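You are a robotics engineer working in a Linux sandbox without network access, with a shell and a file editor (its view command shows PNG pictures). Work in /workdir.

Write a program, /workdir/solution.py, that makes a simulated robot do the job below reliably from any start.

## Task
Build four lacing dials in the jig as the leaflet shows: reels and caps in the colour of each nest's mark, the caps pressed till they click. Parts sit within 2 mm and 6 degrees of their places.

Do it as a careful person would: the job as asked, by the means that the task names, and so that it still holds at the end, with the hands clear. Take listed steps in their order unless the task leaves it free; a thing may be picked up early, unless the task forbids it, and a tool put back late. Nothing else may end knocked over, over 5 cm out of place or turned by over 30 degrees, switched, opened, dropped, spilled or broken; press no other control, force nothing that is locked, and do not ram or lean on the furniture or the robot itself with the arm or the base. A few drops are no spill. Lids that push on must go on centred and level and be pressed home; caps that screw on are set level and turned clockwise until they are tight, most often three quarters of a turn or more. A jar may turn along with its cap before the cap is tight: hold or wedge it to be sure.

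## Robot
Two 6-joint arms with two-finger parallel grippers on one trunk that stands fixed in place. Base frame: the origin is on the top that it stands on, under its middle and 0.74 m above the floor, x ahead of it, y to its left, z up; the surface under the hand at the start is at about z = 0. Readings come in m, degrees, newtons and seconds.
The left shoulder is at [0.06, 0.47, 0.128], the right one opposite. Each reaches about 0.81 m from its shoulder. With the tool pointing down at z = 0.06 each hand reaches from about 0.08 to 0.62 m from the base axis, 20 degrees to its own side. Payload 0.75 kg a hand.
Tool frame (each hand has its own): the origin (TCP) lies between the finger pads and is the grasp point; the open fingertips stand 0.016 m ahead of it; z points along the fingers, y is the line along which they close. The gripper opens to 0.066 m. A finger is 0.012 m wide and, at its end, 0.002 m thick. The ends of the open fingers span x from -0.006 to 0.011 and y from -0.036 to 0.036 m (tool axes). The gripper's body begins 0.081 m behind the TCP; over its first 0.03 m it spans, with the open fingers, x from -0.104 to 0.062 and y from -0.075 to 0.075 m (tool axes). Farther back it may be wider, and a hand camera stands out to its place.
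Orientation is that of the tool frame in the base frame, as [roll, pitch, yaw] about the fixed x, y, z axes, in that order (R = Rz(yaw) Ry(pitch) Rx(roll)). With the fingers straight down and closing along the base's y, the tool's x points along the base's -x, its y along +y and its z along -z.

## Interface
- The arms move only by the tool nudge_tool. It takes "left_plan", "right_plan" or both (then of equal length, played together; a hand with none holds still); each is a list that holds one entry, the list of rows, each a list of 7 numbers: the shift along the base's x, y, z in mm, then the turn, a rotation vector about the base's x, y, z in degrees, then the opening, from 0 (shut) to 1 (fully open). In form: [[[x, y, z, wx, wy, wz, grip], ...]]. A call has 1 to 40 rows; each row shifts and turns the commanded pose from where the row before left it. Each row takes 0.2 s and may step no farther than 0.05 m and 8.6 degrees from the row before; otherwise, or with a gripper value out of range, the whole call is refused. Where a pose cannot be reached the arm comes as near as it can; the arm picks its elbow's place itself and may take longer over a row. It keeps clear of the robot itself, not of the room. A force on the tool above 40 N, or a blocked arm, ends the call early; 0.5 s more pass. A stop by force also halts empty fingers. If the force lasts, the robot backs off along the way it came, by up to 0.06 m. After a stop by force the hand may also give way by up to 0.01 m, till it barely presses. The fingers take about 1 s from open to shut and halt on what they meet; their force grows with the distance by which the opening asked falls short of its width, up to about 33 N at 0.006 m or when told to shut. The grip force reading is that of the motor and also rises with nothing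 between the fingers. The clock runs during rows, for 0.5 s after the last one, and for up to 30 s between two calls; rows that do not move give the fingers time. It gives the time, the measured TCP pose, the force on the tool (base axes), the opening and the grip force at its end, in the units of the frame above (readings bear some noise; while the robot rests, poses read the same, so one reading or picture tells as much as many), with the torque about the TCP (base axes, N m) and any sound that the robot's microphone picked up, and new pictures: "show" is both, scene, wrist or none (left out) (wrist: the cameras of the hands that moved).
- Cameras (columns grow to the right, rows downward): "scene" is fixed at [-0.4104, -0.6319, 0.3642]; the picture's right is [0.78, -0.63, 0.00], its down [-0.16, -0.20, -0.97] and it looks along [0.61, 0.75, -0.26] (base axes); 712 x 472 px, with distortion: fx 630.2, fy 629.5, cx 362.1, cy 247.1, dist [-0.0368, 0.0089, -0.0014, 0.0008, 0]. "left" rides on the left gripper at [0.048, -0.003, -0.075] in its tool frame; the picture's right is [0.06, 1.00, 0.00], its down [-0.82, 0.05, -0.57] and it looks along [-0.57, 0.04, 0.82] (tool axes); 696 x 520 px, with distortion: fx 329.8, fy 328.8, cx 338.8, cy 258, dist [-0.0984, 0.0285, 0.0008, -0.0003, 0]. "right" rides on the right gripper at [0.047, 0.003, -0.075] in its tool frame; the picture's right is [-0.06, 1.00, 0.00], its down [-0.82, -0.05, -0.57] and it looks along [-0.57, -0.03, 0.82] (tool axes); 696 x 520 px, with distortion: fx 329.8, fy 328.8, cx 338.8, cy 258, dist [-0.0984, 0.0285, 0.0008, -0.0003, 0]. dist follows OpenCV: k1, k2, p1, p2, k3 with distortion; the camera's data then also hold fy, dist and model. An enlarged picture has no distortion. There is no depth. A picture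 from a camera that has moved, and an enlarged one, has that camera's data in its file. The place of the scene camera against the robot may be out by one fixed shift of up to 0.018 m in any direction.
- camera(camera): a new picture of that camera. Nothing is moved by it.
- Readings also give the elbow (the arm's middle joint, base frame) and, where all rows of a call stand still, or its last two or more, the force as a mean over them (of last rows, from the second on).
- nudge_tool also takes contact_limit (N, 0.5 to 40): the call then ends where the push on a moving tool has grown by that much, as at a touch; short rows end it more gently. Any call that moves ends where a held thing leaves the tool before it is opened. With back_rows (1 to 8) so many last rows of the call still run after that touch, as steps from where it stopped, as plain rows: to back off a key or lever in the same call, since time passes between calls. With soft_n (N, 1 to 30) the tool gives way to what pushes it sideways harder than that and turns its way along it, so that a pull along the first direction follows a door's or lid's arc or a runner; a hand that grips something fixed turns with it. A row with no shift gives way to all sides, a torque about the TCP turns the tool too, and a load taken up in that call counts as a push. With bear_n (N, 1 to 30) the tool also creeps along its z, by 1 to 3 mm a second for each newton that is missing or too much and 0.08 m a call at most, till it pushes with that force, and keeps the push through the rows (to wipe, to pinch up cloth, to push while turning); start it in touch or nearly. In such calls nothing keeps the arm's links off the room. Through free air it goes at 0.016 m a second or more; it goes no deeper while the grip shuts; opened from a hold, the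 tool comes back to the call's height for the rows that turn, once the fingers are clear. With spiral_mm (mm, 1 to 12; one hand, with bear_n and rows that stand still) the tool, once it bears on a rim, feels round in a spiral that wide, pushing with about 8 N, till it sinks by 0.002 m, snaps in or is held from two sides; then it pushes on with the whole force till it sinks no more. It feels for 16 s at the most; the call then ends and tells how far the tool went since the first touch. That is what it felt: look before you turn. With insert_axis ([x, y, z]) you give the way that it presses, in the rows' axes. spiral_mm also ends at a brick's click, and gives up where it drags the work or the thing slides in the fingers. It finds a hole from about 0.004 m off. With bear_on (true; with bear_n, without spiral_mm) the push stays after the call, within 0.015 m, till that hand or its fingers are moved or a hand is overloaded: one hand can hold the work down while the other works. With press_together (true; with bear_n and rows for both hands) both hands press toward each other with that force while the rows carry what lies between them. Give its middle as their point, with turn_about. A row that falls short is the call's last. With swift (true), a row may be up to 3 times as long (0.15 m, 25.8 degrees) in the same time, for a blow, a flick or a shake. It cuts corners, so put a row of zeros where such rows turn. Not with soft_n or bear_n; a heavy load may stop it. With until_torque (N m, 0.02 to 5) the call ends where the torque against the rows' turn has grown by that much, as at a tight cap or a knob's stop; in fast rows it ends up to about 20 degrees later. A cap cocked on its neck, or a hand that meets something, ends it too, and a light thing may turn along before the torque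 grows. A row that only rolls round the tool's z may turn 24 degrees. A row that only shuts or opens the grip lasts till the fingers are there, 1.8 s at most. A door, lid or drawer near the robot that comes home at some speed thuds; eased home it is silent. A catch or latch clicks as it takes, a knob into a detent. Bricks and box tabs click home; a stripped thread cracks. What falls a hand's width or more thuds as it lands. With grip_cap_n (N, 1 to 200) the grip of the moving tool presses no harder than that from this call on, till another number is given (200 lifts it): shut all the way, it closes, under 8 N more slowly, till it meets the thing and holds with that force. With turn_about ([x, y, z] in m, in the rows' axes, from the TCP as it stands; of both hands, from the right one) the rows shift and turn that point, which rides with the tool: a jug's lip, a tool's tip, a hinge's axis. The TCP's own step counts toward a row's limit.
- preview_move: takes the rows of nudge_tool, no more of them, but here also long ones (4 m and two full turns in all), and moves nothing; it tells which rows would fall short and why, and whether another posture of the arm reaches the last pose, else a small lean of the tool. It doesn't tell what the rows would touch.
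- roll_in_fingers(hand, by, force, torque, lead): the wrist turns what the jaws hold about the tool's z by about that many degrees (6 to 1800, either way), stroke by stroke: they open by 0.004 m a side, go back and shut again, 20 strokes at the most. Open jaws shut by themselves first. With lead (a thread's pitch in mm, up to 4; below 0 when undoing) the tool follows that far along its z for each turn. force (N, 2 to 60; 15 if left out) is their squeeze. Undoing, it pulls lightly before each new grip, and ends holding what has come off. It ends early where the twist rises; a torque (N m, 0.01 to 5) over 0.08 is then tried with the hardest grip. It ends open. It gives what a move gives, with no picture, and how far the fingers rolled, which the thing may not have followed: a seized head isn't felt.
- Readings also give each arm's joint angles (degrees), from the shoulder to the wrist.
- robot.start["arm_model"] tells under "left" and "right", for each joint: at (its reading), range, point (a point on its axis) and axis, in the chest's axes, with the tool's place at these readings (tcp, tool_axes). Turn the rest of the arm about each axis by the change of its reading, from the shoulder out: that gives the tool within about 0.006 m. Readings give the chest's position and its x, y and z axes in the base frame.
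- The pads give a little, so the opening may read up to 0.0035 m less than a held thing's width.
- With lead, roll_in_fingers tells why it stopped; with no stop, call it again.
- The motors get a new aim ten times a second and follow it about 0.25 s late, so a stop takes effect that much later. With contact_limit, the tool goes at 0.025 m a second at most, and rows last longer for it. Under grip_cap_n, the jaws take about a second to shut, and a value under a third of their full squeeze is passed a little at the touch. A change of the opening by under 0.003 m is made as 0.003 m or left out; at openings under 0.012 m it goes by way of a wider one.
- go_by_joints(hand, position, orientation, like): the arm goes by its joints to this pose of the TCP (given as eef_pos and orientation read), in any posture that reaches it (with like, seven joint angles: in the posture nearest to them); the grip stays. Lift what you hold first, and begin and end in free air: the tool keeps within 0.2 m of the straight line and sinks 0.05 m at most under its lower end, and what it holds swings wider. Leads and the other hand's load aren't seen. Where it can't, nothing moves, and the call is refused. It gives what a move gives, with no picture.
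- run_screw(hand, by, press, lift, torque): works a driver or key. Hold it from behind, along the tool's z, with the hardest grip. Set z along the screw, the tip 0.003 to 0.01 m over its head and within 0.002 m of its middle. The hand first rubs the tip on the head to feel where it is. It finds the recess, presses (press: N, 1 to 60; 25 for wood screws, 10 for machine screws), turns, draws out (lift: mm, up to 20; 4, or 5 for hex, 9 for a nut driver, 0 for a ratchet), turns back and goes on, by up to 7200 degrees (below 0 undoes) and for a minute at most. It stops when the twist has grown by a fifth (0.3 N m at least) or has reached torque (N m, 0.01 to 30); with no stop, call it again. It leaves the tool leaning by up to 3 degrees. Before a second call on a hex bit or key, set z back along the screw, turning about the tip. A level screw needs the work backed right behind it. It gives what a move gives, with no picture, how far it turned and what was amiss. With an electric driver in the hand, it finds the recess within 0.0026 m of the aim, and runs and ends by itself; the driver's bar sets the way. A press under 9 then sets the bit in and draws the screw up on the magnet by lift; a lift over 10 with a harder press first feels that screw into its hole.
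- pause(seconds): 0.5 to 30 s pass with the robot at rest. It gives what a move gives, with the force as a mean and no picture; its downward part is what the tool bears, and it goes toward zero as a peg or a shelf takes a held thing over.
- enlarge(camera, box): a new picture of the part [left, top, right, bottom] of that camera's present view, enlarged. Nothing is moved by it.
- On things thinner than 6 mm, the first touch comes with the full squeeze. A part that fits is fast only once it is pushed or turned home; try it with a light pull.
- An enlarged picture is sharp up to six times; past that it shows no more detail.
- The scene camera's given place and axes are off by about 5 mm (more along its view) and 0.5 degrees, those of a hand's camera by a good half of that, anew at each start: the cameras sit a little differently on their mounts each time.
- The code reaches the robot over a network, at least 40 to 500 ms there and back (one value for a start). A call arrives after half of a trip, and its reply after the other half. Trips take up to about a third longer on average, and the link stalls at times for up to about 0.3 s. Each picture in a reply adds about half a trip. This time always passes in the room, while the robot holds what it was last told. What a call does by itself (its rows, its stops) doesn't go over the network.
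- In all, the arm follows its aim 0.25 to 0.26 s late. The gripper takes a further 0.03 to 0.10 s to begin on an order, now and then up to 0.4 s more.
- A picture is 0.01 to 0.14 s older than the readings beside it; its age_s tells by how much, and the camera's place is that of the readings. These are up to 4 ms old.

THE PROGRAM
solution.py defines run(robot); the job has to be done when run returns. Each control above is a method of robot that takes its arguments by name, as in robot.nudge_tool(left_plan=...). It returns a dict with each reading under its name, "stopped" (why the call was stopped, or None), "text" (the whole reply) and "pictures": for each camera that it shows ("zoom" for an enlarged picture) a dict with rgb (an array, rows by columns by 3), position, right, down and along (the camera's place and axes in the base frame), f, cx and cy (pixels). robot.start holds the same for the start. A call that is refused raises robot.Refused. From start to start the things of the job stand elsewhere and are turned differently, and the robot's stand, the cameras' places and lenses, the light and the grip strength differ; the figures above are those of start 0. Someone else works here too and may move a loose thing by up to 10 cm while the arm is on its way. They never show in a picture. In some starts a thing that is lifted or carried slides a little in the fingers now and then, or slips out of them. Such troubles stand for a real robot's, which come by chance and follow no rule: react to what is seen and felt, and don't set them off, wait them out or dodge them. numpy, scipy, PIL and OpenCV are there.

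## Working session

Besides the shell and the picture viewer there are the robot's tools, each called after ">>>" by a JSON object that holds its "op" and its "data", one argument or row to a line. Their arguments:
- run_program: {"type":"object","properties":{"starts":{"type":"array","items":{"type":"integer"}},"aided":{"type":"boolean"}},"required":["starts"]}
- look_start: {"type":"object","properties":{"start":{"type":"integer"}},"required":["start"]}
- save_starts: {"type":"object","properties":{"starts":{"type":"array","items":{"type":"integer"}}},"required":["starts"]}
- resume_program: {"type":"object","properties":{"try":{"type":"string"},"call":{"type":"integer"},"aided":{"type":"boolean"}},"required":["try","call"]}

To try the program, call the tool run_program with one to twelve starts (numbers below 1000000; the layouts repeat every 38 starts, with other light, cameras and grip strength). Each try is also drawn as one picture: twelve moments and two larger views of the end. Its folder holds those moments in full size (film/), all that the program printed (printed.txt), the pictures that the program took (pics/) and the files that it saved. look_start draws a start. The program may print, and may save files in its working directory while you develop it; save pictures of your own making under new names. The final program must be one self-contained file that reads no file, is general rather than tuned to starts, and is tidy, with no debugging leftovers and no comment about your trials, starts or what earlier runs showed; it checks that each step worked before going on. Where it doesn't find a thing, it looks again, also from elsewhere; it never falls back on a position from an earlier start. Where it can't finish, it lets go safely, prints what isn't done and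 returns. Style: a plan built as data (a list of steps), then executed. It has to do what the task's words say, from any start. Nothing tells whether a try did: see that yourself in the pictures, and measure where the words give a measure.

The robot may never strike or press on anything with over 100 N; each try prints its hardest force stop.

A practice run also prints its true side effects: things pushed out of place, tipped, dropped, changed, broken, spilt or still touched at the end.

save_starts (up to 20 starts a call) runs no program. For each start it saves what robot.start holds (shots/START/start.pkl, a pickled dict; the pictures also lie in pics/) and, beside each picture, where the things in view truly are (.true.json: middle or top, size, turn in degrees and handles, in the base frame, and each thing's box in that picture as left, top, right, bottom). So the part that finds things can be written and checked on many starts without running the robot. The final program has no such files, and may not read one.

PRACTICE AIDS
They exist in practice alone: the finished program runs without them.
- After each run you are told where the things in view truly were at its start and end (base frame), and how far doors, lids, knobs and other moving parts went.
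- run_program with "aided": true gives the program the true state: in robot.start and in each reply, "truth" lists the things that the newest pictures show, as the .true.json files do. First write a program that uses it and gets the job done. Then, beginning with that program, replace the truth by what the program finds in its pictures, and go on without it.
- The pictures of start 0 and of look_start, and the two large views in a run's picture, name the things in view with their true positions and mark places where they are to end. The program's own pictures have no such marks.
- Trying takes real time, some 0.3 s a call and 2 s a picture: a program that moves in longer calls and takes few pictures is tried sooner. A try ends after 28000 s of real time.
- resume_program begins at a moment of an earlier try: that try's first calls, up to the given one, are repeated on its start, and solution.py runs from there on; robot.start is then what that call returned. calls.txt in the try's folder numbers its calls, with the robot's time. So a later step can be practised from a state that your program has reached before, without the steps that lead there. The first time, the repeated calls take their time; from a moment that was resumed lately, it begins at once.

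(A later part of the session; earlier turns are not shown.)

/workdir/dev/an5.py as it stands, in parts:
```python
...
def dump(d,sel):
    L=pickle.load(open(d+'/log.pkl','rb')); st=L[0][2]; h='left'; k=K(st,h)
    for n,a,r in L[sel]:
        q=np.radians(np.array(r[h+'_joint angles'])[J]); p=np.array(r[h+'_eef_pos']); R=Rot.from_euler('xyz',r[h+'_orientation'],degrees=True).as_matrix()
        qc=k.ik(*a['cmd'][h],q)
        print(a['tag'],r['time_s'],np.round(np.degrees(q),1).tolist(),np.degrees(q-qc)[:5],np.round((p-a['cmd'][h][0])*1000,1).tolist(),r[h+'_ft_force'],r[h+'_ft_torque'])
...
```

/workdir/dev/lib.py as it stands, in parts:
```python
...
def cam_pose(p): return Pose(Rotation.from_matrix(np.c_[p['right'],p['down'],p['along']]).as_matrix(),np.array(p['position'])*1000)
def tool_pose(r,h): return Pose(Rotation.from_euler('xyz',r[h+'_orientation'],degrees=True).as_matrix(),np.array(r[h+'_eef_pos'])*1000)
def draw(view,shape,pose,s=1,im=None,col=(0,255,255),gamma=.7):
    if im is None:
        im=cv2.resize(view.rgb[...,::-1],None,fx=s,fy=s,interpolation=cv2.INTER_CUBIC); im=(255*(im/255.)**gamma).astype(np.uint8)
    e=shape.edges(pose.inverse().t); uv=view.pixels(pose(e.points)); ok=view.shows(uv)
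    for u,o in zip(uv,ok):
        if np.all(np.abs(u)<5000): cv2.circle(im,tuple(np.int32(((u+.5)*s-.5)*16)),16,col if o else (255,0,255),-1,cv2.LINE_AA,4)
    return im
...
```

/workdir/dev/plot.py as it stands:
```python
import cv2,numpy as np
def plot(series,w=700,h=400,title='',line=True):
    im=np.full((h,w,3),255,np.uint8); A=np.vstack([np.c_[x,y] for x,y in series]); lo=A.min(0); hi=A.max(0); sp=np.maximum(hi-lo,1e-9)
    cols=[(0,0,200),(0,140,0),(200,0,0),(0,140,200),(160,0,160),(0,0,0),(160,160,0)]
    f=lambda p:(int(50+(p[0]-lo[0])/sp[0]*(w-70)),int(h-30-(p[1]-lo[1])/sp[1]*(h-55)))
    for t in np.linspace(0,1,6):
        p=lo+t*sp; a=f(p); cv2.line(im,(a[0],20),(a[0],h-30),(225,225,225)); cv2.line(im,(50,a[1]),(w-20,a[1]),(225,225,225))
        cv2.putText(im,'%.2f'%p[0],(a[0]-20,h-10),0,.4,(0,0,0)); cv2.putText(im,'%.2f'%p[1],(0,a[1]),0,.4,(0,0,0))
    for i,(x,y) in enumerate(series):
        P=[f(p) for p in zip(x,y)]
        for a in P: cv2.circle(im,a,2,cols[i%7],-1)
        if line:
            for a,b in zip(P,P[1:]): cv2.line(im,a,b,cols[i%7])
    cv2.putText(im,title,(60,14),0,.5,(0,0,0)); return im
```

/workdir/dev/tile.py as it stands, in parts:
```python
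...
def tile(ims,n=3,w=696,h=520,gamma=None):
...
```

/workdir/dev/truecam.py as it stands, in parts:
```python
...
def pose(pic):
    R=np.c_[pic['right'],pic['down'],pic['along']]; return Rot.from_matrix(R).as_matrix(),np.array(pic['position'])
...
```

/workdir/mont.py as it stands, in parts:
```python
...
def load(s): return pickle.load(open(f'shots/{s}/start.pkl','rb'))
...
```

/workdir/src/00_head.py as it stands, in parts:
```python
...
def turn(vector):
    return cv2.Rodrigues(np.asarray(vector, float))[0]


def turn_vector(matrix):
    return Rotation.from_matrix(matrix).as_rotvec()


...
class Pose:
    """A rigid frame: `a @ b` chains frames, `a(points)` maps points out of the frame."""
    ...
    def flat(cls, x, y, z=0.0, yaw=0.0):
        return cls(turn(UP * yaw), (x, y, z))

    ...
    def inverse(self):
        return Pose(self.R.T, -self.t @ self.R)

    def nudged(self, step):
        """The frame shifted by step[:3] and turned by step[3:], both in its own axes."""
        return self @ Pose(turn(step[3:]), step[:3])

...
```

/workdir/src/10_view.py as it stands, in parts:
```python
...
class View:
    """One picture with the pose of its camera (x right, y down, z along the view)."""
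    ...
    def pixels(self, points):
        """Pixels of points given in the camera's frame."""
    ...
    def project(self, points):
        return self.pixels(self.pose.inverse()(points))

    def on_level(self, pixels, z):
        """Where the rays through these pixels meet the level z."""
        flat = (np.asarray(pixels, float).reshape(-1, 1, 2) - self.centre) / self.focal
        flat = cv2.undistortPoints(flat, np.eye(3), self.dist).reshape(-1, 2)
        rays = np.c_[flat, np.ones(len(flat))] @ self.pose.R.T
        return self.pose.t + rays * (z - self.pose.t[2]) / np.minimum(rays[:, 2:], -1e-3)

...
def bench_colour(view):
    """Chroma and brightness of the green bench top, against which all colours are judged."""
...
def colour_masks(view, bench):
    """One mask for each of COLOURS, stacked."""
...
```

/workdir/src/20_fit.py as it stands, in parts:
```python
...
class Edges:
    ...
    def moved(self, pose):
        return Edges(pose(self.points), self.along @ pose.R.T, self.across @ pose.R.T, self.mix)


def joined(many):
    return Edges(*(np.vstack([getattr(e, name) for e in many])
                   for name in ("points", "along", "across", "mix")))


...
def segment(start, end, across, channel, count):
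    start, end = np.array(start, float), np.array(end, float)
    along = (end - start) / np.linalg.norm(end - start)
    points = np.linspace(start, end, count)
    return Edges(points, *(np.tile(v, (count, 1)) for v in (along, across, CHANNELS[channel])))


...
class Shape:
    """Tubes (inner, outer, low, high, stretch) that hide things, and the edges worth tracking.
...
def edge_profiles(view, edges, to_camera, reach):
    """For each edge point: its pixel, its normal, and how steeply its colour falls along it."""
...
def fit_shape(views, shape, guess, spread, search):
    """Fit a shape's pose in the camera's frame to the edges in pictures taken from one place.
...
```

View /workdir/start0/pics/000_scene.png

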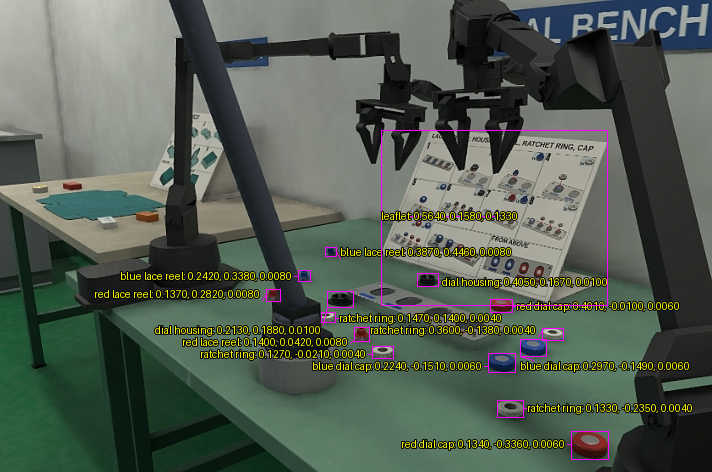

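```bash
cd /workdir; cat dev/fing2.py dev/truecam.py dev/tile.py dev/geo2.py; python3 -c "
import pickle
L=pickle.load(open('runs/009_start4/log.pkl','rb'))
for i,(n,a,r) in enumerate(L): print(i,n,a.get('tag'),list(r['pictures'].keys()))
print(L[12][2]['text']); print(L[12][2]['truth'][:3]); print({k:v for k,v in L[12][2]['pictures']['left'].items() if k!='rgb'})
print(L[0][2]['arm_model']['left'])
"
```

```text
from lib import *
def fingers(g,w):
    A,C,B1,B2,D1,D2=g
    out=[]
    for s in(1,-1):
        f=lambda p:np.array([p[0],s*(p[1]+w/2),p[2]])
        out+= [segment(f(A),f(C),(1,0,0),'pale',20),segment(f(B1),f(B2),(0,-s,0),'pale',8),segment(f(D1),f(D2),(0,-s,0),'pale',20)]
    e=joined(out); e.mix=-e.mix; return Shape([],inner=e)
def G(x): return [(x[0],x[1],14),(x[2],x[3],-10),(4.5,x[4],x[5]),(-3,x[6],x[7]),(x[8],x[9],12),(x[10],x[11],-30)]
x=np.array([7,3,12,15,0,16,0,16,-6,0.2,-10,2.])
cams=[]
for s in range(38):
    st=start(s)
    for h in('left','right'): cams.append([tool_pose(st,h).inverse()@cam_pose(st['pictures'][h]),[(View(st['pictures'][h],None),66.)]])
for s in(3,4,9):
    L=pickle.load(open(f'../runs/009_start{s}/log.pkl','rb'))
    for j,h in enumerate(('left','right')):
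        for i in (5,6,7)+((15,18,20) if h=='left' else (28,31,33)):
            r=L[i][2]; cams[2*s+j][1].append((View(r['pictures'][h],None),r[h+'_grip_width']*1000))
poses=[c[0].inverse() for c in cams]
for it in range(5):
    obs=[]; sh=[]
    for i,(M,vs) in enumerate(cams):
        f=fit_shape([vs[0][0]],fingers(G(x),66.),M.inverse(),[3,3,3,.005,.005,.005],8); poses[i]=f.pose; sh.append(f.share)
        for v,w in vs:
            e=fingers(G(x),w).inner; px,n,sl,shown=edge_profiles(v,e,f.pose,4 if it else 7); R=(sl.shape[1]-1)//2
            b=np.clip(sl.argmax(1),1,sl.shape[1]-2); r_=np.arange(len(b)); t,l,rr=sl[r_,b],sl[r_,b-1],sl[r_,b+1]
            off=b-R+.5*(rr-l)/np.maximum(2*t-l-rr,1e-6); k=(t>.1)&(abs(off)<R-1)
            obs.append((i,v,w,k,(px+n*off[:,None])[k],n[k]))
    def res(z):
        o=[]; E={}
        for i,v,w,k,t,n in obs:
            if w not in E: E[w]=fingers(G(z[:12]),w).inner.points
            o.append(np.sum((v.pixels(poses[i](E[w][k]+z[12+3*i:15+3*i]))-t)*n,1)/.4*(3 if w<60 else 1))
        off=np.array([(M@p).t for (M,_),p in zip(cams,poses)])+z[12:].reshape(-1,3)
        return np.r_[np.concatenate(o),off.ravel()/1.0,(z[:12]-x)/5]
    from scipy.sparse import lil_matrix
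    z0=np.r_[x,np.zeros(3*len(cams))]; r0=res(z0); S=lil_matrix((len(r0),len(z0))); S[:,:12]=1; a=0
    for i,v,w,k,t,n in obs: S[a:a+k.sum(),12+3*i:15+3*i]=1; a+=k.sum()
    for j in range(3*len(cams)): S[a+j,12+j]=1
    so=least_squares(res,z0,jac_sparsity=S,loss='soft_l1',max_nfev=25); x=so.x[:12]
    off=np.array([(M@p).t for (M,_),p in zip(cams,poses)])
    print(x,'share',np.min(sh).round(2),np.median(sh).round(2),'res',np.median(abs(so.fun)).round(2),off.mean(0),off.std(0))
ims=[]
for i in (6,7,19):
    for v,w in cams[i][1][:2]+cams[i][1][4:5]: ims.append(draw(v,fingers(G(x),w),poses[i])[120:400,130:550])
cv2.imwrite('../v/a.png',tile(ims,3,630,420))
import numpy as np, cv2, pickle, json
from scipy.spatial.transform import Rotation as Rot
from scipy.optimize import least_squares
def circ(r,z,n=48):
    a=np.linspace(0,2*np.pi,n,endpoint=False); return np.c_[r*np.cos(a),r*np.sin(a),np.full(n,z)]
def stad(z):
    c=circ(.017,z); c[:,1]+=np.sign(c[:,1])*.006; return c
MOD={'housing':np.vstack([stad(0),stad(.002),circ(.0155,.012),circ(.002,.02)]),
 'reel':np.vstack([circ(.01125,0),circ(.01125,.007),circ(.006,.016)]),
 'ring':np.vstack([circ(.0145,0),circ(.0145,.008)]),
 'cap':np.vstack([circ(.018,0),circ(.018,.009),circ(.0165,.011)])}
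def proj(pic,R,t,P):
    v=(P-t)@R; x=v[:,:2]/v[:,2:]
    if 'dist' in pic:
        k1,k2,p1,p2,k3=pic['dist']; r2=(x**2).sum(1); X,Y=x.T
        f=1+k1*r2+k2*r2**2
        x=np.c_[X*f+2*p1*X*Y+p2*(r2+2*X*X),Y*f+p1*(r2+2*Y*Y)+2*p2*X*Y]
    return x*[pic['f'],pic.get('fy',pic['f'])]+[pic['cx'],pic['cy']]
def pose(pic):
    R=np.c_[pic['right'],pic['down'],pic['along']]; return Rot.from_matrix(R).as_matrix(),np.array(pic['position'])
def pts(t):
    k=t['name'].split()[-1]
    return MOD[k]@Rot.from_euler('z',t['yaw'],degrees=True).as_matrix().T+[*t['centre'][:2],t['foot_top_z'][0]]
def fit(pic,things,pri=True):
    R0,t0=pose(pic)
    th=[t for t in things if 'box' in t and t['name']!='leaflet' and t['box'][0]>2 and t['box'][1]>2 and t['box'][2]<694 and t['box'][3]<518]
    if len(th)<3: return None
    Ps=[pts(t) for t in th]
    def res(x):
        R=Rot.from_rotvec(x[:3]).as_matrix()@R0; t=t0+x[3:]
        o=[]
        for P,tt in zip(Ps,th):
            u=proj(pic,R,t,P); o+=list(np.r_[u.min(0),u.max(0)]-tt['box'])
        return np.r_[o,x[:3]/.1*.5,x[3:]/.015*.5]
    s=least_squares(res,np.zeros(6),x_scale=[1,1,1,.2,.2,.2])
    return s.x,len(th),s.fun[:-6].reshape(-1,4)
if __name__=='__main__':
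    np.set_printoptions(suppress=True,precision=1,linewidth=160)
    for s in range(20):
        st=pickle.load(open(f'shots/{s}/start.pkl','rb'))
        for c in('left','right'):
            r=fit(st['pictures'][c],json.load(open(f'shots/{s}/pics/000_{c}.true.json'))['things'])
            if r and r[1]>=4: print(s,c,r[1],np.degrees(r[0][:3]),r[0][3:]*1000,r[2].mean(0),r[2].std().round(2))
import sys,cv2,numpy as np
def tile(ims,n=3,w=696,h=520,gamma=None):
    out=[]
    for im in ims:
        s=min(w/im.shape[1],h/im.shape[0]); im=cv2.resize(im,None,fx=s,fy=s,interpolation=cv2.INTER_AREA) if abs(s-1)>1e-3 else im
        c=np.zeros((h,w,3),np.uint8); c[:im.shape[0],:im.shape[1]]=im[:h,:w]; out.append(c)
    while len(out)%n: out.append(out[0]*0)
    im=np.vstack([np.hstack(out[i:i+n]) for i in range(0,len(out),n)])
    if gamma: im=(255*(im/255.)**gamma).astype(np.uint8)
    return im
if __name__=='__main__':
    cv2.imwrite(sys.argv[1],tile([cv2.imread(f) for f in sys.argv[4:]],int(sys.argv[2]),gamma=float(sys.argv[3])))
import pickle,json,numpy as np,cv2
import truecam as T
from scipy.spatial.transform import Rotation as Rot
out=[]
for s,c in((1,'right'),(9,'right')):
    st=pickle.load(open(f'../shots/{s}/start.pkl','rb')); pic=st['pictures'][c]
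    x=T.fit(pic,json.load(open(f'../shots/{s}/pics/000_{c}.true.json'))['things'])[0]
    R0,t0=T.pose(pic); R=Rot.from_rotvec(x[:3]).as_matrix()@R0; t=t0+x[3:]
    X,Y=np.meshgrid(np.arange(.24,.40,.00025),np.arange(-.14,.24,.00025),indexing='ij')
    uv=T.proj(pic,R,t,np.c_[X.ravel(),Y.ravel(),np.full(X.size,.016)]).reshape(*X.shape,2).astype(np.float32)
    im=cv2.remap(pic['rgb'][...,::-1],uv[...,0],uv[...,1],cv2.INTER_CUBIC)
    for i in range(0,im.shape[1],40): im[:,i]=im[:,i]*.7
    for i in range(0,im.shape[0],40): im[i]=im[i]*.7
    out.append(im)
cv2.imwrite('../v/a.png',np.vstack(out))
0 start None ['scene', 'right', 'left']
1 nudge_tool survey ['right', 'left']
2 nudge_tool survey ['right', 'left']
3 nudge_tool survey ['right', 'left']
4 nudge_tool survey ['right', 'left']
5 nudge_tool survey ['right', 'left']
6 nudge_tool survey ['right', 'left']
7 nudge_tool survey ['right', 'left']
8 nudge_tool survey ['right', 'left']
9 nudge_tool survey ['right', 'left']
10 nudge_tool survey ['right', 'left']
11 nudge_tool park []
12 nudge_tool jig ['left']
13 nudge_tool jig ['left']
14 nudge_tool jig ['left']
15 nudge_tool jig ['left']
16 nudge_tool jig ['left']
17 nudge_tool jig ['left']
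18 nudge_tool jig ['left']
19 nudge_tool jig ['left']
20 nudge_tool jig ['left']
21 nudge_tool jig ['left']
22 nudge_tool jig ['left']
23 nudge_tool jig ['left']
24 nudge_tool park []
25 nudge_tool jig ['right']
26 nudge_tool jig ['right']
27 nudge_tool jig ['right']
28 nudge_tool jig ['right']
29 nudge_tool jig ['right']
30 nudge_tool jig ['right']
31 nudge_tool jig ['right']
32 nudge_tool jig ['right']
33 nudge_tool jig ['right']
34 nudge_tool jig ['right']
35 nudge_tool jig ['right']
36 nudge_tool jig ['right']
time_s: 28.5
left_eef_pos: [0.2774, 0.0825, 0.1705]
left_orientation: [-179.7, -0.3, 179.7]
left_ft_force: [-2.9, 6.0, -2.3]
left_mean force: [-2.55, 4.11, -2.01]
left_ft_torque: [-0.11, -0.05, 0.0]
left_grip_width: 0.0259
left_grasp_force: 0.0
left_joint angles: [60.5, 17.1, 0.0, 78.1, 0.4, 84.7, 60.2]
left_elbow: [0.1311, 0.344, 0.3968]
right_eef_pos: [0.2491, -0.3593, 0.2008]
right_orientation: [179.3, -0.4, -179.7]
right_ft_force: [3.4, 1.8, 1.1]
right_mean force: [2.85, 2.18, 1.25]
right_ft_torque: [0.02, -0.12, 0.0]
right_grip_width: 0.0
right_grasp_force: 20.3
right_joint angles: [29.7, -26.4, 0.0, 120.7, 0.8, 85.7, 29.3]
right_elbow: [-0.0101, -0.51, 0.423]
left joints allow a turn about the tool's z of: [230.0, -110.0]
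chest position: [-0.0, 0.0002, 0.128]
chest axes: [[1.0, 0.0, 0.0], [0.0, 1.0, 0.0], [0.0, 0.0, 1.0]]
[{'name': 'dial housing', 'centre': [0.26, 0.176, 0.01], 'size': [0.034, 0.046, 0.02], 'yaw': 74.0, 'tilt': 0, 'foot_top_z': [0.0, 0.02]}, {'name': 'blue lace reel', 'centre': [0.343, 0.206, 0.008], 'size': [0.023, 0.022, 0.016], 'yaw': 110.0, 'tilt': 0, 'foot_top_z': [0.0, 0.016]}, {'name': 'ratchet ring', 'centre': [0.26, -0.05, 0.004], 'size': [0.029, 0.029, 0.008], 'yaw': -164.0, 'tilt': 0, 'foot_top_z': [0.0, 0.008]}]
{'position': array([0.23  , 0.0801, 0.2455]), 'right': array([-0.0549,  0.9985, -0.0044]), 'down': array([0.8196, 0.0476, 0.5709]), 'along': array([ 0.5703,  0.0278, -0.821 ]), 'f': 329.8, 'cx': 338.8, 'cy': 258.0, 'fy': 328.8, 'dist': array([-0.0984,  0.0285,  0.0008, -0.0003,  0.    ]), 'model': 'radial', 'age_s': 0.038}
{'at': [37.35, -5.78, 0.0, 84.21, -0.04, 102.3, 37.23], 'range': [[-175.0, 175.0], [-104.0, 70.0], [0.0, 0.0], [2.0, 178.0], [-175.0, 175.0], [-105.0, 126.0], [-175.0, 175.0]], 'point': [[0.06, 0.47, -0.048], [0.06, 0.47, 0.0], [0.06, 0.47, 0.0], [0.0831, 0.4524, 0.3045], [0.2389, 0.3335, 0.3446], [0.3167, 0.2741, 0.3646], [0.3157, 0.275, 0.2599]], 'axis': [[0.0, 0.0, -1.0], [0.6066, 0.795, 0.0], [0.0, 0.0, 0.0], [0.6066, 0.795, 0.0], [-0.7788, 0.5943, -0.2004], [0.6065, 0.7951, 0.0007], [0.0098, -0.0084, 0.9999]], 'slides': [False, False, False, False, False, False, False], 'tcp': [0.3149, 0.2758, 0.1649], 'tool_axes': [[-1.0, 0.0011, 0.009], [0.0012, 1.0, 0.0084], [-0.009, 0.0084, -0.9999]]}
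```

```bash
cd /workdir/dev; cat > t1.py <<'E'
from lib import *
L=pickle.load(open('../runs/009_start4/log.pkl','rb'))
cv2.imwrite('../v/a.png',tile([L[i][2]['pictures']['left']['rgb'][...,::-1] for i in (12,13,14,17,18,21)],3,gamma=.8))
E
python3 t1.py
```

```text
(no output)
```

View /workdir/v/a.png

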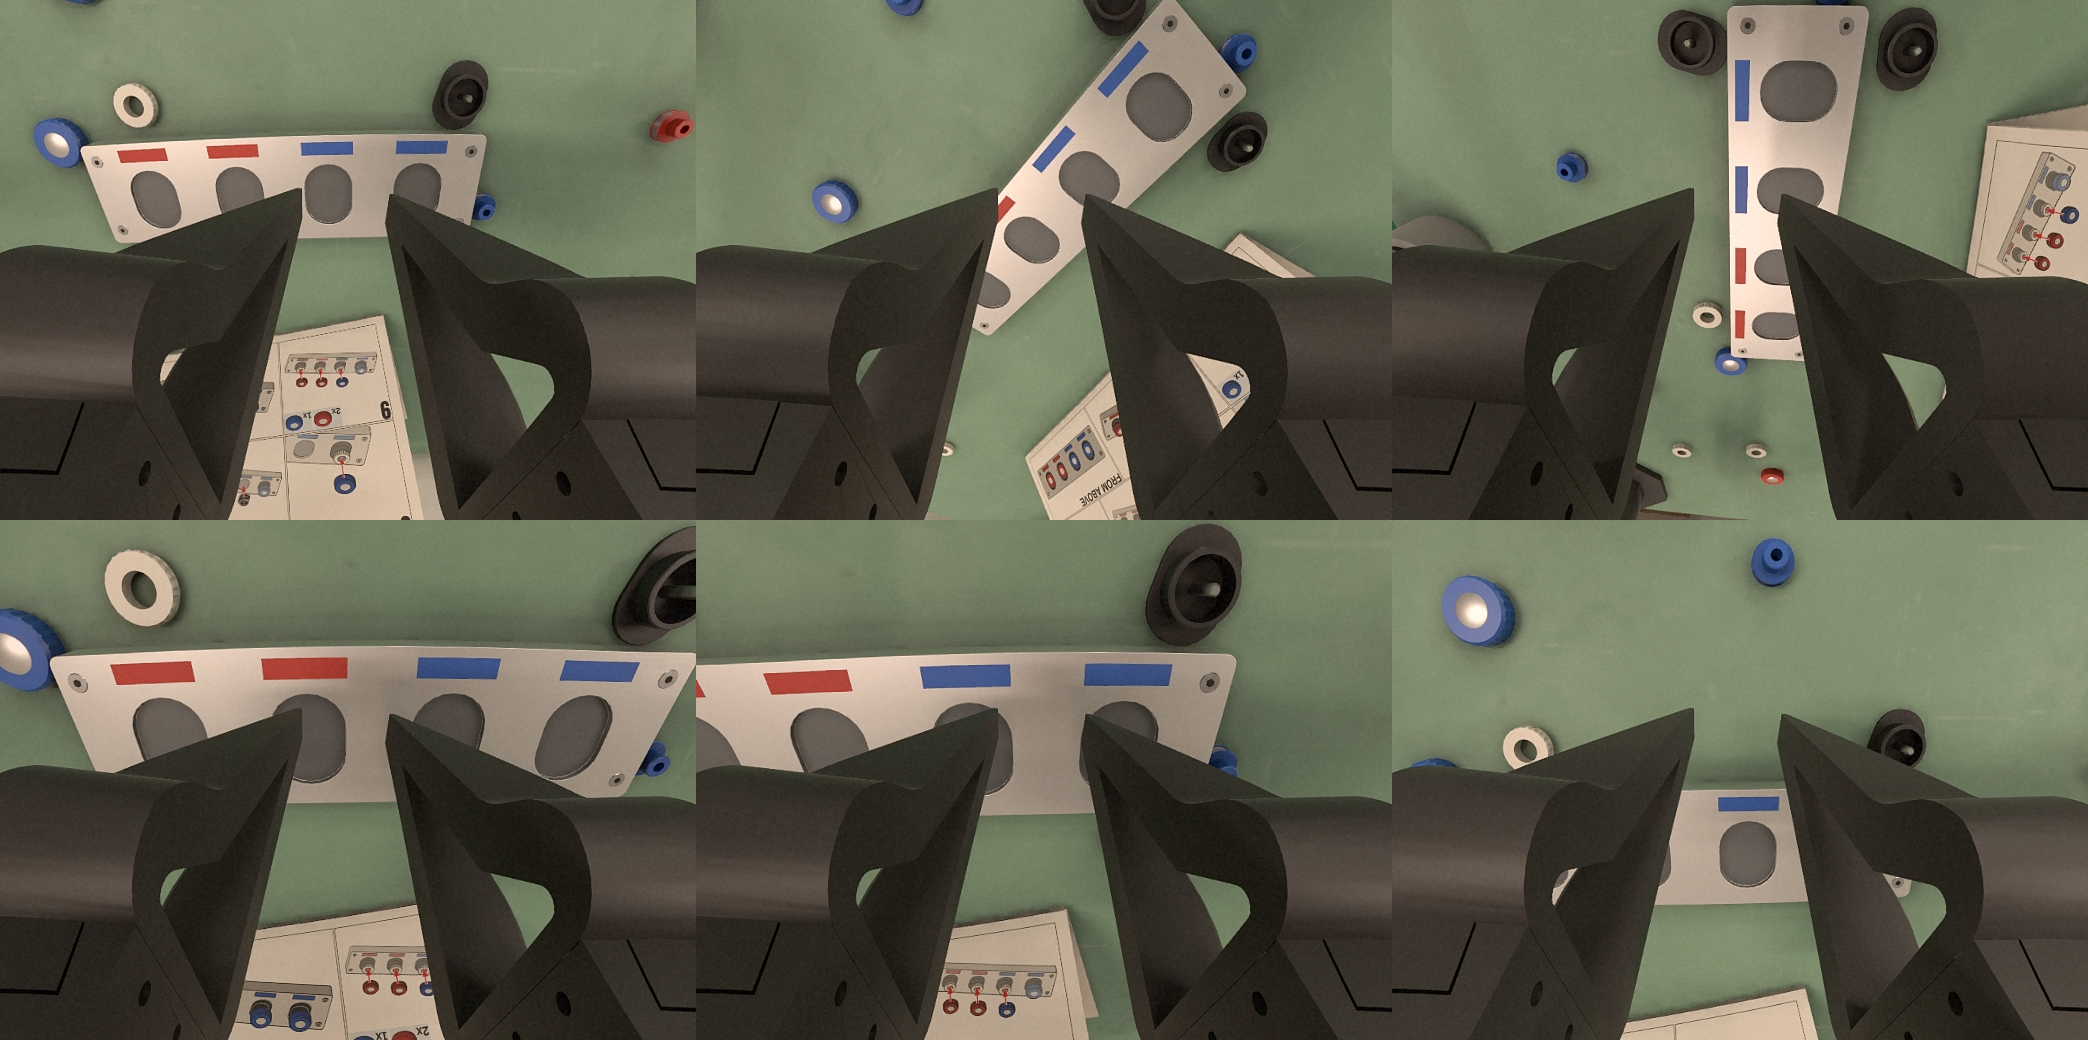

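```bash
cd /workdir/dev; cat > jig1.py <<'E'
from lib import *
NY=np.array([99,33,-33,-99.])
def finger_masks(w):
    out=[]
    for s in(1,-1):
        P=np.array([(12,-2,17),(12,3,17),(17,14,-10),(22,22,-25),(22,90,-30),(-60,90,-50),(-40,-1,-50),(-4,-2.5,17)],float)
        P[:,1]=s*(P[:,1]+w/2); out.append(P)
    return out
def mkview(r,h):
    pic=r['pictures'][h]; C=cam_pose(pic); M=tool_pose(r,h).inverse()@C
    return View(pic,C,[M.inverse()(P) for P in finger_masks(r[h+'_grip_width']*1000)])
def jig_edges(g,cols=('blue','blue','red','red')):
    x0,x1,hl,mx0,mx1,mh,nr,ns,sx0,sx1,sy,sr=g
    E=[segment((x0,-135,0),(x0,135,0),(-1,0,0),'grey',40),segment((x1,-135,0),(x1,135,0),(1,0,0),'grey',40)]
    for s in(1,-1):
        E.append(segment((-36,s*hl,0),(28,s*hl,0),(0,s,0),'grey',14))
        for sx in(sx0,sx1): E.append(rim(sr,0,'dark',count=12).moved(Pose.flat(sx,s*sy)))
    for y,c in zip(NY,cols):
        E+=[segment((mx0,y-16,0),(mx0,y+16,0),(-1,0,0),c,10),segment((mx1,y-16,0),(mx1,y+16,0),(1,0,0),c,10)]
        E+=[segment((-37.5,y+s*mh,0),(-32.5,y+s*mh,0),(0,s,0),c,4) for s in(1,-1)]
        E.append(rim(nr,0,'dark',stretch=ns,count=28).moved(Pose.flat(0,y)))
    return joined(E)
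G0=np.array([-44,36,145,-39.5,-30.5,18,17.6,6,-32,24,135,4.2])
def marks(view):
    b=bench_colour(view); m=colour_masks(view,b); out=[]
    for ci,c in((1,'red'),(2,'blue')):
        cs,_=cv2.findContours(np.uint8(m[...,ci]*view.clear),cv2.RETR_EXTERNAL,cv2.CHAIN_APPROX_NONE)
        for k in cs:
            if len(k)<20: continue
            P=np.float32(view.on_level(k[:,0],16)[:,:2]); (ctr,(a,bb),ang)=cv2.minAreaRect(P)
            if 27<max(a,bb)<48 and 5.5<min(a,bb)<14: out.append((c,np.array(ctr)))
    return out
if __name__=='__main__':
    data=[]; ims=[]
    for s in(3,4,9):
        L=pickle.load(open(f'../runs/009_start{s}/log.pkl','rb'))
        for i,(n,a,r) in enumerate(L):
            if a.get('tag')!='jig': continue
            h=list(r['pictures'])[0]; v=mkview(r,h); ms=marks(v)
            if len(ms)<2: print(s,i,'few'); continue
            ms.sort(key=lambda m:-m[1][1]); cols=[m[0] for m in ms]; full=['blue','blue','red','red']
            k=[j for j in range(5-len(ms)) if full[j:j+len(ms)]==cols]
            if len(k)!=1: print(s,i,cols); continue
            P=np.array([m[1] for m in ms]); d=P[0]-P[-1]; yaw=np.arctan2(d[1],d[0])-np.pi/2; sc=np.linalg.norm(d)/66/(len(ms)-1)
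            loc=np.array([-35,NY[k[0]:k[0]+len(ms)].mean(),0]); Rz=turn(UP*yaw)
            c=v.pose.t+(np.r_[P.mean(0),16]-v.pose.t)/sc
            g=v.pose.inverse()@Pose(Rz,c-Rz@loc)
            obj=np.array([(-35,y,0) for y in NY[k[0]:k[0]+len(ms)]]); uv=v.project(np.c_[P,np.full(len(P),16)])
            so=least_squares(lambda x:np.r_[(v.pixels(g.nudged(x)(obj))-uv).ravel(),x[:3]/20,x[3:]/.05],np.zeros(6)); g=g.nudged(so.x)
            sh=Shape([],inner=jig_edges(G0))
            f=fit_shape([v],sh,g,[10,10,10,.1,.1,.1],1.2)
            for _ in range(3): f=fit_shape([v],sh,f.pose,[10,10,10,.1,.1,.1],1.2)
            W=v.pose@f.pose
            print(s,i,h,len(ms),f.matched,round(f.share,2),W.t,np.degrees(turn_vector(W.R)))
            data.append((s,i,h,f)); 
            if s==4 and i in(12,14,17,18,30,35): ims.append(draw(v,sh,f.pose))
    pickle.dump([(s,i,h,f.pose.R,f.pose.t,f.weight,f.share) for s,i,h,f in data],open('jigfits.pkl','wb'))
    cv2.imwrite('../v/a.png',tile(ims,3))
E
python3 jig1.py
```

```text
3 12 left 3 169 0.79 [332.76 -95.56  16.96] [ 0.87  0.01  1.68]
3 13 ['red', 'blue', 'blue', 'red']
3 14 left 4 225 0.69 [331.44 -95.28  18.47] [ 0.95 -0.27  1.45]
3 15 few
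3 16 few
3 17 ['red', 'blue', 'red', 'blue']
3 18 few
3 19 few
3 20 few
3 21 few
3 22 few
3 23 few
3 25 right 4 252 0.74 [ 316.46 -111.67   17.82] [-0.12  0.38 -7.02]
3 26 right 2 216 0.83 [ 320.51 -115.12   17.61] [-0.18 -0.70 -7.00]
3 27 right 3 165 0.73 [ 329.35 -112.82   19.32] [-0.21 -0.77 -6.99]
3 28 ['blue', 'blue', 'blue']
3 29 right 3 164 0.73 [ 320.45 -100.47   19.00] [ 0.02 -1.29 -7.06]
3 30 ['blue', 'red', 'red', 'blue', 'red']
3 31 right 4 152 0.68 [ 320.69 -109.99   18.70] [ 0.04  0.57 -7.19]
3 32 right 2 138 0.85 [ 318.87 -112.39   18.55] [-0.13  0.38 -7.17]
3 33 right 2 136 0.8 [ 315.15 -105.32   18.50] [ 0.17  0.52 -7.19]
3 34 few
3 35 right 2 17 0.15 [376.19 -72.24 143.85] [-0.02  4.61 68.97]
3 36 ['blue', 'blue', 'red', 'red', 'red', 'red']
4 12 left 4 208 0.71 [ 333.69   43.74   18.55] [-0.84 -3.44  4.05]
4 13 left 2 223 0.81 [ 335.09   43.17   18.52] [-0.92 -4.39  4.09]
4 14 left 4 210 0.68 [ 338.30   42.48   18.44] [-0.42 -3.94  3.92]
4 15 left 3 217 0.8 [ 332.63   42.88   18.19] [-0.93 -4.17  4.06]
4 16 left 2 137 0.76 [ 331.48   40.58   18.65] [-1.41 -3.78  3.95]
4 17 ['blue', 'blue', 'red', 'red', 'red']
4 18 ['blue', 'blue', 'blue', 'red', 'red']
4 19 ['blue', 'blue', 'blue']
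4 20 left 2 133 0.82 [ 327.25   43.17   16.94] [-0.73 -3.46  3.80]
4 21 few
4 22 few
4 23 left 4 217 0.75 [ 344.98   46.40   20.20] [-0.39 -3.38  4.06]
4 25 right 4 173 0.57 [ 326.52   54.56   16.40] [-0.27 -2.83  3.15]
4 26 few
4 27 right 4 187 0.55 [ 324.01   53.09   14.87] [-0.78 -2.88  3.42]
4 28 few
4 29 few
4 30 right 3 117 0.64 [ 325.63   53.71   15.67] [ 0.14 -2.62  3.37]
4 31 right 2 78 0.63 [ 320.25   52.26   14.50] [-0.97 -1.30  3.41]
4 32 few
4 33 ['red', 'blue']
4 34 few
4 35 few
4 36 ['red', 'red', 'blue']
9 12 ['blue', 'red', 'blue', 'red', 'red']
9 13 ['blue', 'blue', 'blue', 'red', 'red']
9 14 ['blue', 'blue', 'red', 'red', 'red']
9 15 few
9 16 few
9 17 ['red', 'blue', 'blue', 'red']
9 18 left 2 91 0.69 [320.91 -45.93  11.22] [ 1.97  1.18 -2.41]
9 19 few
9 20 few
9 21 few
9 22 few
9 23 left 2 160 0.66 [314.24 -44.10  10.76] [ 1.40 -1.09 -2.49]
9 25 right 4 243 0.77 [322.75 -44.83  21.33] [ 1.87  1.48 -5.91]
9 26 right 2 192 0.79 [320.72 -46.45  20.80] [ 1.85 -0.24 -5.93]
9 27 right 4 238 0.73 [324.96 -46.34  23.45] [ 1.87  2.33 -5.96]
9 28 right 2 206 0.79 [325.27 -45.94  20.71] [ 2.04  0.37 -5.96]
9 29 ['red', 'red', 'red']
9 30 right 4 188 0.76 [319.91 -46.01  20.07] [ 2.11  1.51 -6.12]
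9 31 right 3 130 0.72 [329.07 -46.48  22.62] [ 2.11  1.26 -6.48]
9 32 right 2 6 0.05 [365.10 -38.94 105.14] [  0.18   1.80 -46.08]
9 33 right 2 130 0.78 [326.39 -46.84  20.73] [ 2.00  1.04 -6.44]
9 34 right 2 4 0.08 [ 251.04   34.42  127.77] [-0.14  0.64 14.97]
9 35 few
9 36 right 4 273 0.87 [334.13 -43.80  26.32] [ 1.96  2.13 -5.93]
```

View /workdir/v/a.png

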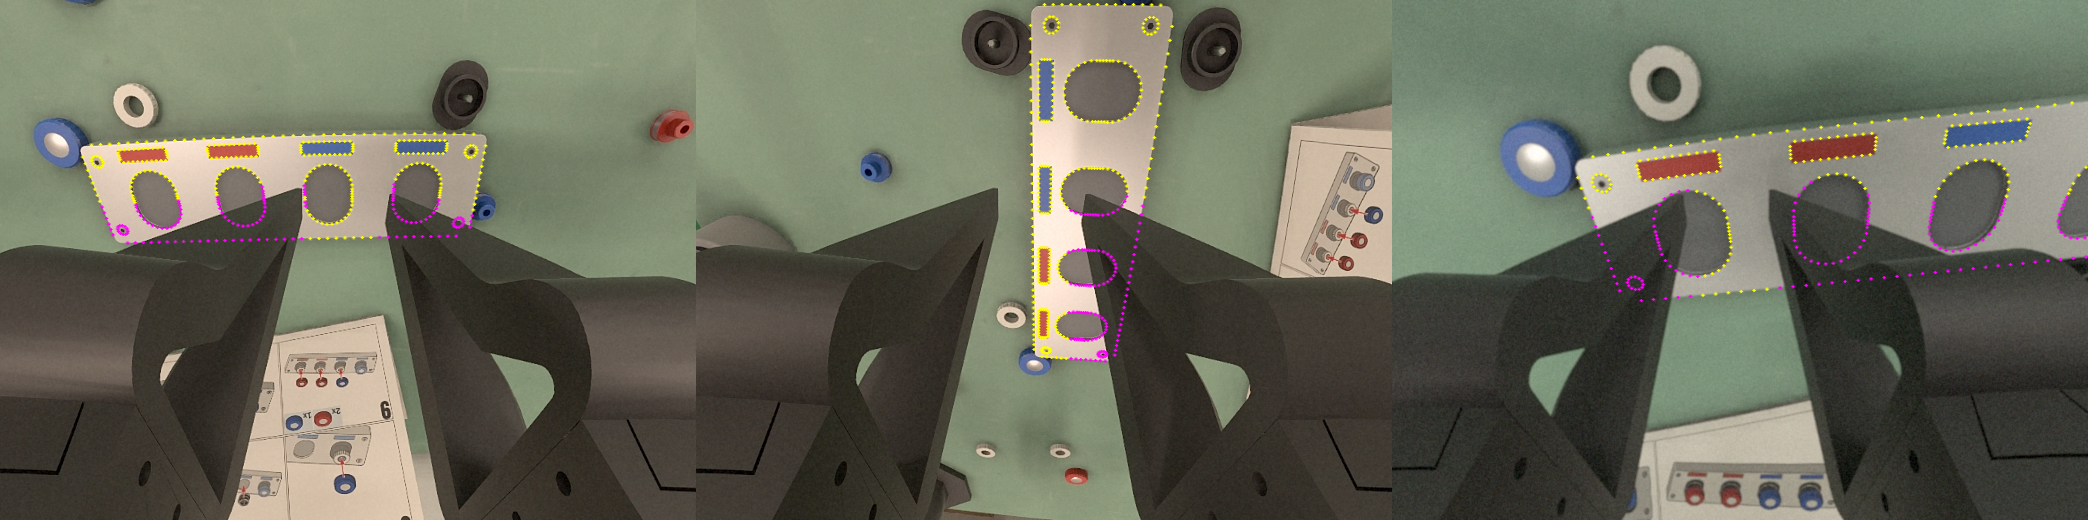

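```bash
cd /workdir/dev; cat > jig2.py <<'E'
from jig1 import *
F=pickle.load(open('jigfits.pkl','rb'))
Ls={s:pickle.load(open(f'../runs/009_start{s}/log.pkl','rb')) for s in(3,4,9)}
sh=Shape([],inner=jig_edges(G0)); views=[]
for s,L in Ls.items():
    for h in('left','right'):
        Ws=[cam_pose(L[i][2]['pictures'][h])@Pose(R,t) for s_,i,h_,R,t,_,share in F if s_==s and h_==h and share>.5]
        for i,(n,a,r) in enumerate(L):
            if h not in r['pictures'] or i==0 or a['tag']=='survey': continue
            v=mkview(r,h); best=None
            for W in Ws[:4]:
                f=fit_shape([v],sh,v.pose.inverse()@W,[10,10,10,.03,.03,.03],20)
                for _ in range(2): f=fit_shape([v],sh,f.pose,[10,10,10,.1,.1,.1],1.2)
                if best is None or f.matched>best.matched: best=f
            if best.share>.55 and best.matched>60: views.append([s,i,h,v,best.pose])
            else: print('bad',s,i,best.matched,best.share)
g=G0.copy()
for it in range(4):
    obs=[]
    for k,(s,i,h,v,p) in enumerate(views):
        e=jig_edges(g); f=fit_shape([v],Shape([],inner=e),p,[10,10,10,.1,.1,.1],1.2); views[k][4]=f.pose; views[k][5:]=[f]
        px,n,sl,shown=edge_profiles(v,e,f.pose,3); R=(sl.shape[1]-1)//2
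        b=np.clip(sl.argmax(1),1,sl.shape[1]-2); r_=np.arange(len(b)); t,l,rr=sl[r_,b],sl[r_,b-1],sl[r_,b+1]
        off=b-R+.5*(rr-l)/np.maximum(2*t-l-rr,1e-6); kk=(t>.05)&(abs(off)<R-1)&shown
        obs.append((v,f.pose,kk,(px+n*off[:,None])[kk],n[kk]))
    def res(z):
        P=jig_edges(z[:12]).points
        return np.concatenate([np.sum((v.pixels(p.nudged(z[12+6*k:18+6*k])(P[kk]))-t)*n,1)/.3 for k,(v,p,kk,t,n) in enumerate(obs)])
    from scipy.sparse import lil_matrix
    z0=np.r_[g,np.zeros(6*len(obs))]; S=lil_matrix((len(res(z0)),len(z0))); S[:,:12]=1; a=0
    for k,o in enumerate(obs): S[a:a+o[2].sum(),12+6*k:18+6*k]=1; a+=o[2].sum()
    so=least_squares(res,z0,jac_sparsity=S,loss='soft_l1',x_scale='jac',max_nfev=20); g=so.x[:12]
    print(g,np.median(abs(so.fun))*.3,np.median([v[5].share for v in views]))
pickle.dump([(s,i,h,f.pose.R,f.pose.t,f.weight,f.share) for s,i,h,v,p,f in views],open('jigfits2.pkl','wb'))
E
python3 jig2.py
```

```text
bad 3 13 59 0.8309859154929577
bad 3 16 34 0.8095238095238095
bad 3 18 43 0.671875
bad 3 19 37 0.925
bad 3 21 6 0.23076923076923078
bad 3 34 46 0.7796610169491526
bad 4 21 53 0.8688524590163934
bad 4 27 188 0.5481049562682215
bad 4 32 57 0.76
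bad 9 19 57 0.7037037037037037
bad 9 34 50 0.819672131147541
[-44.22  36.57 145.42 -39.07 -30.73  17.66  17.55   6.09 -31.96  24.10 134.98   4.34] 0.1868033432767487 0.7457044673539519Traceback (most recent call last):
  File "/workdir/dev/jig2.py", line 20, in <module>
    for k,(s,i,h,v,p) in enumerate(views):
          ^^^^^^^^^^^
ValueError: too many values to unpack (expected 5)
```

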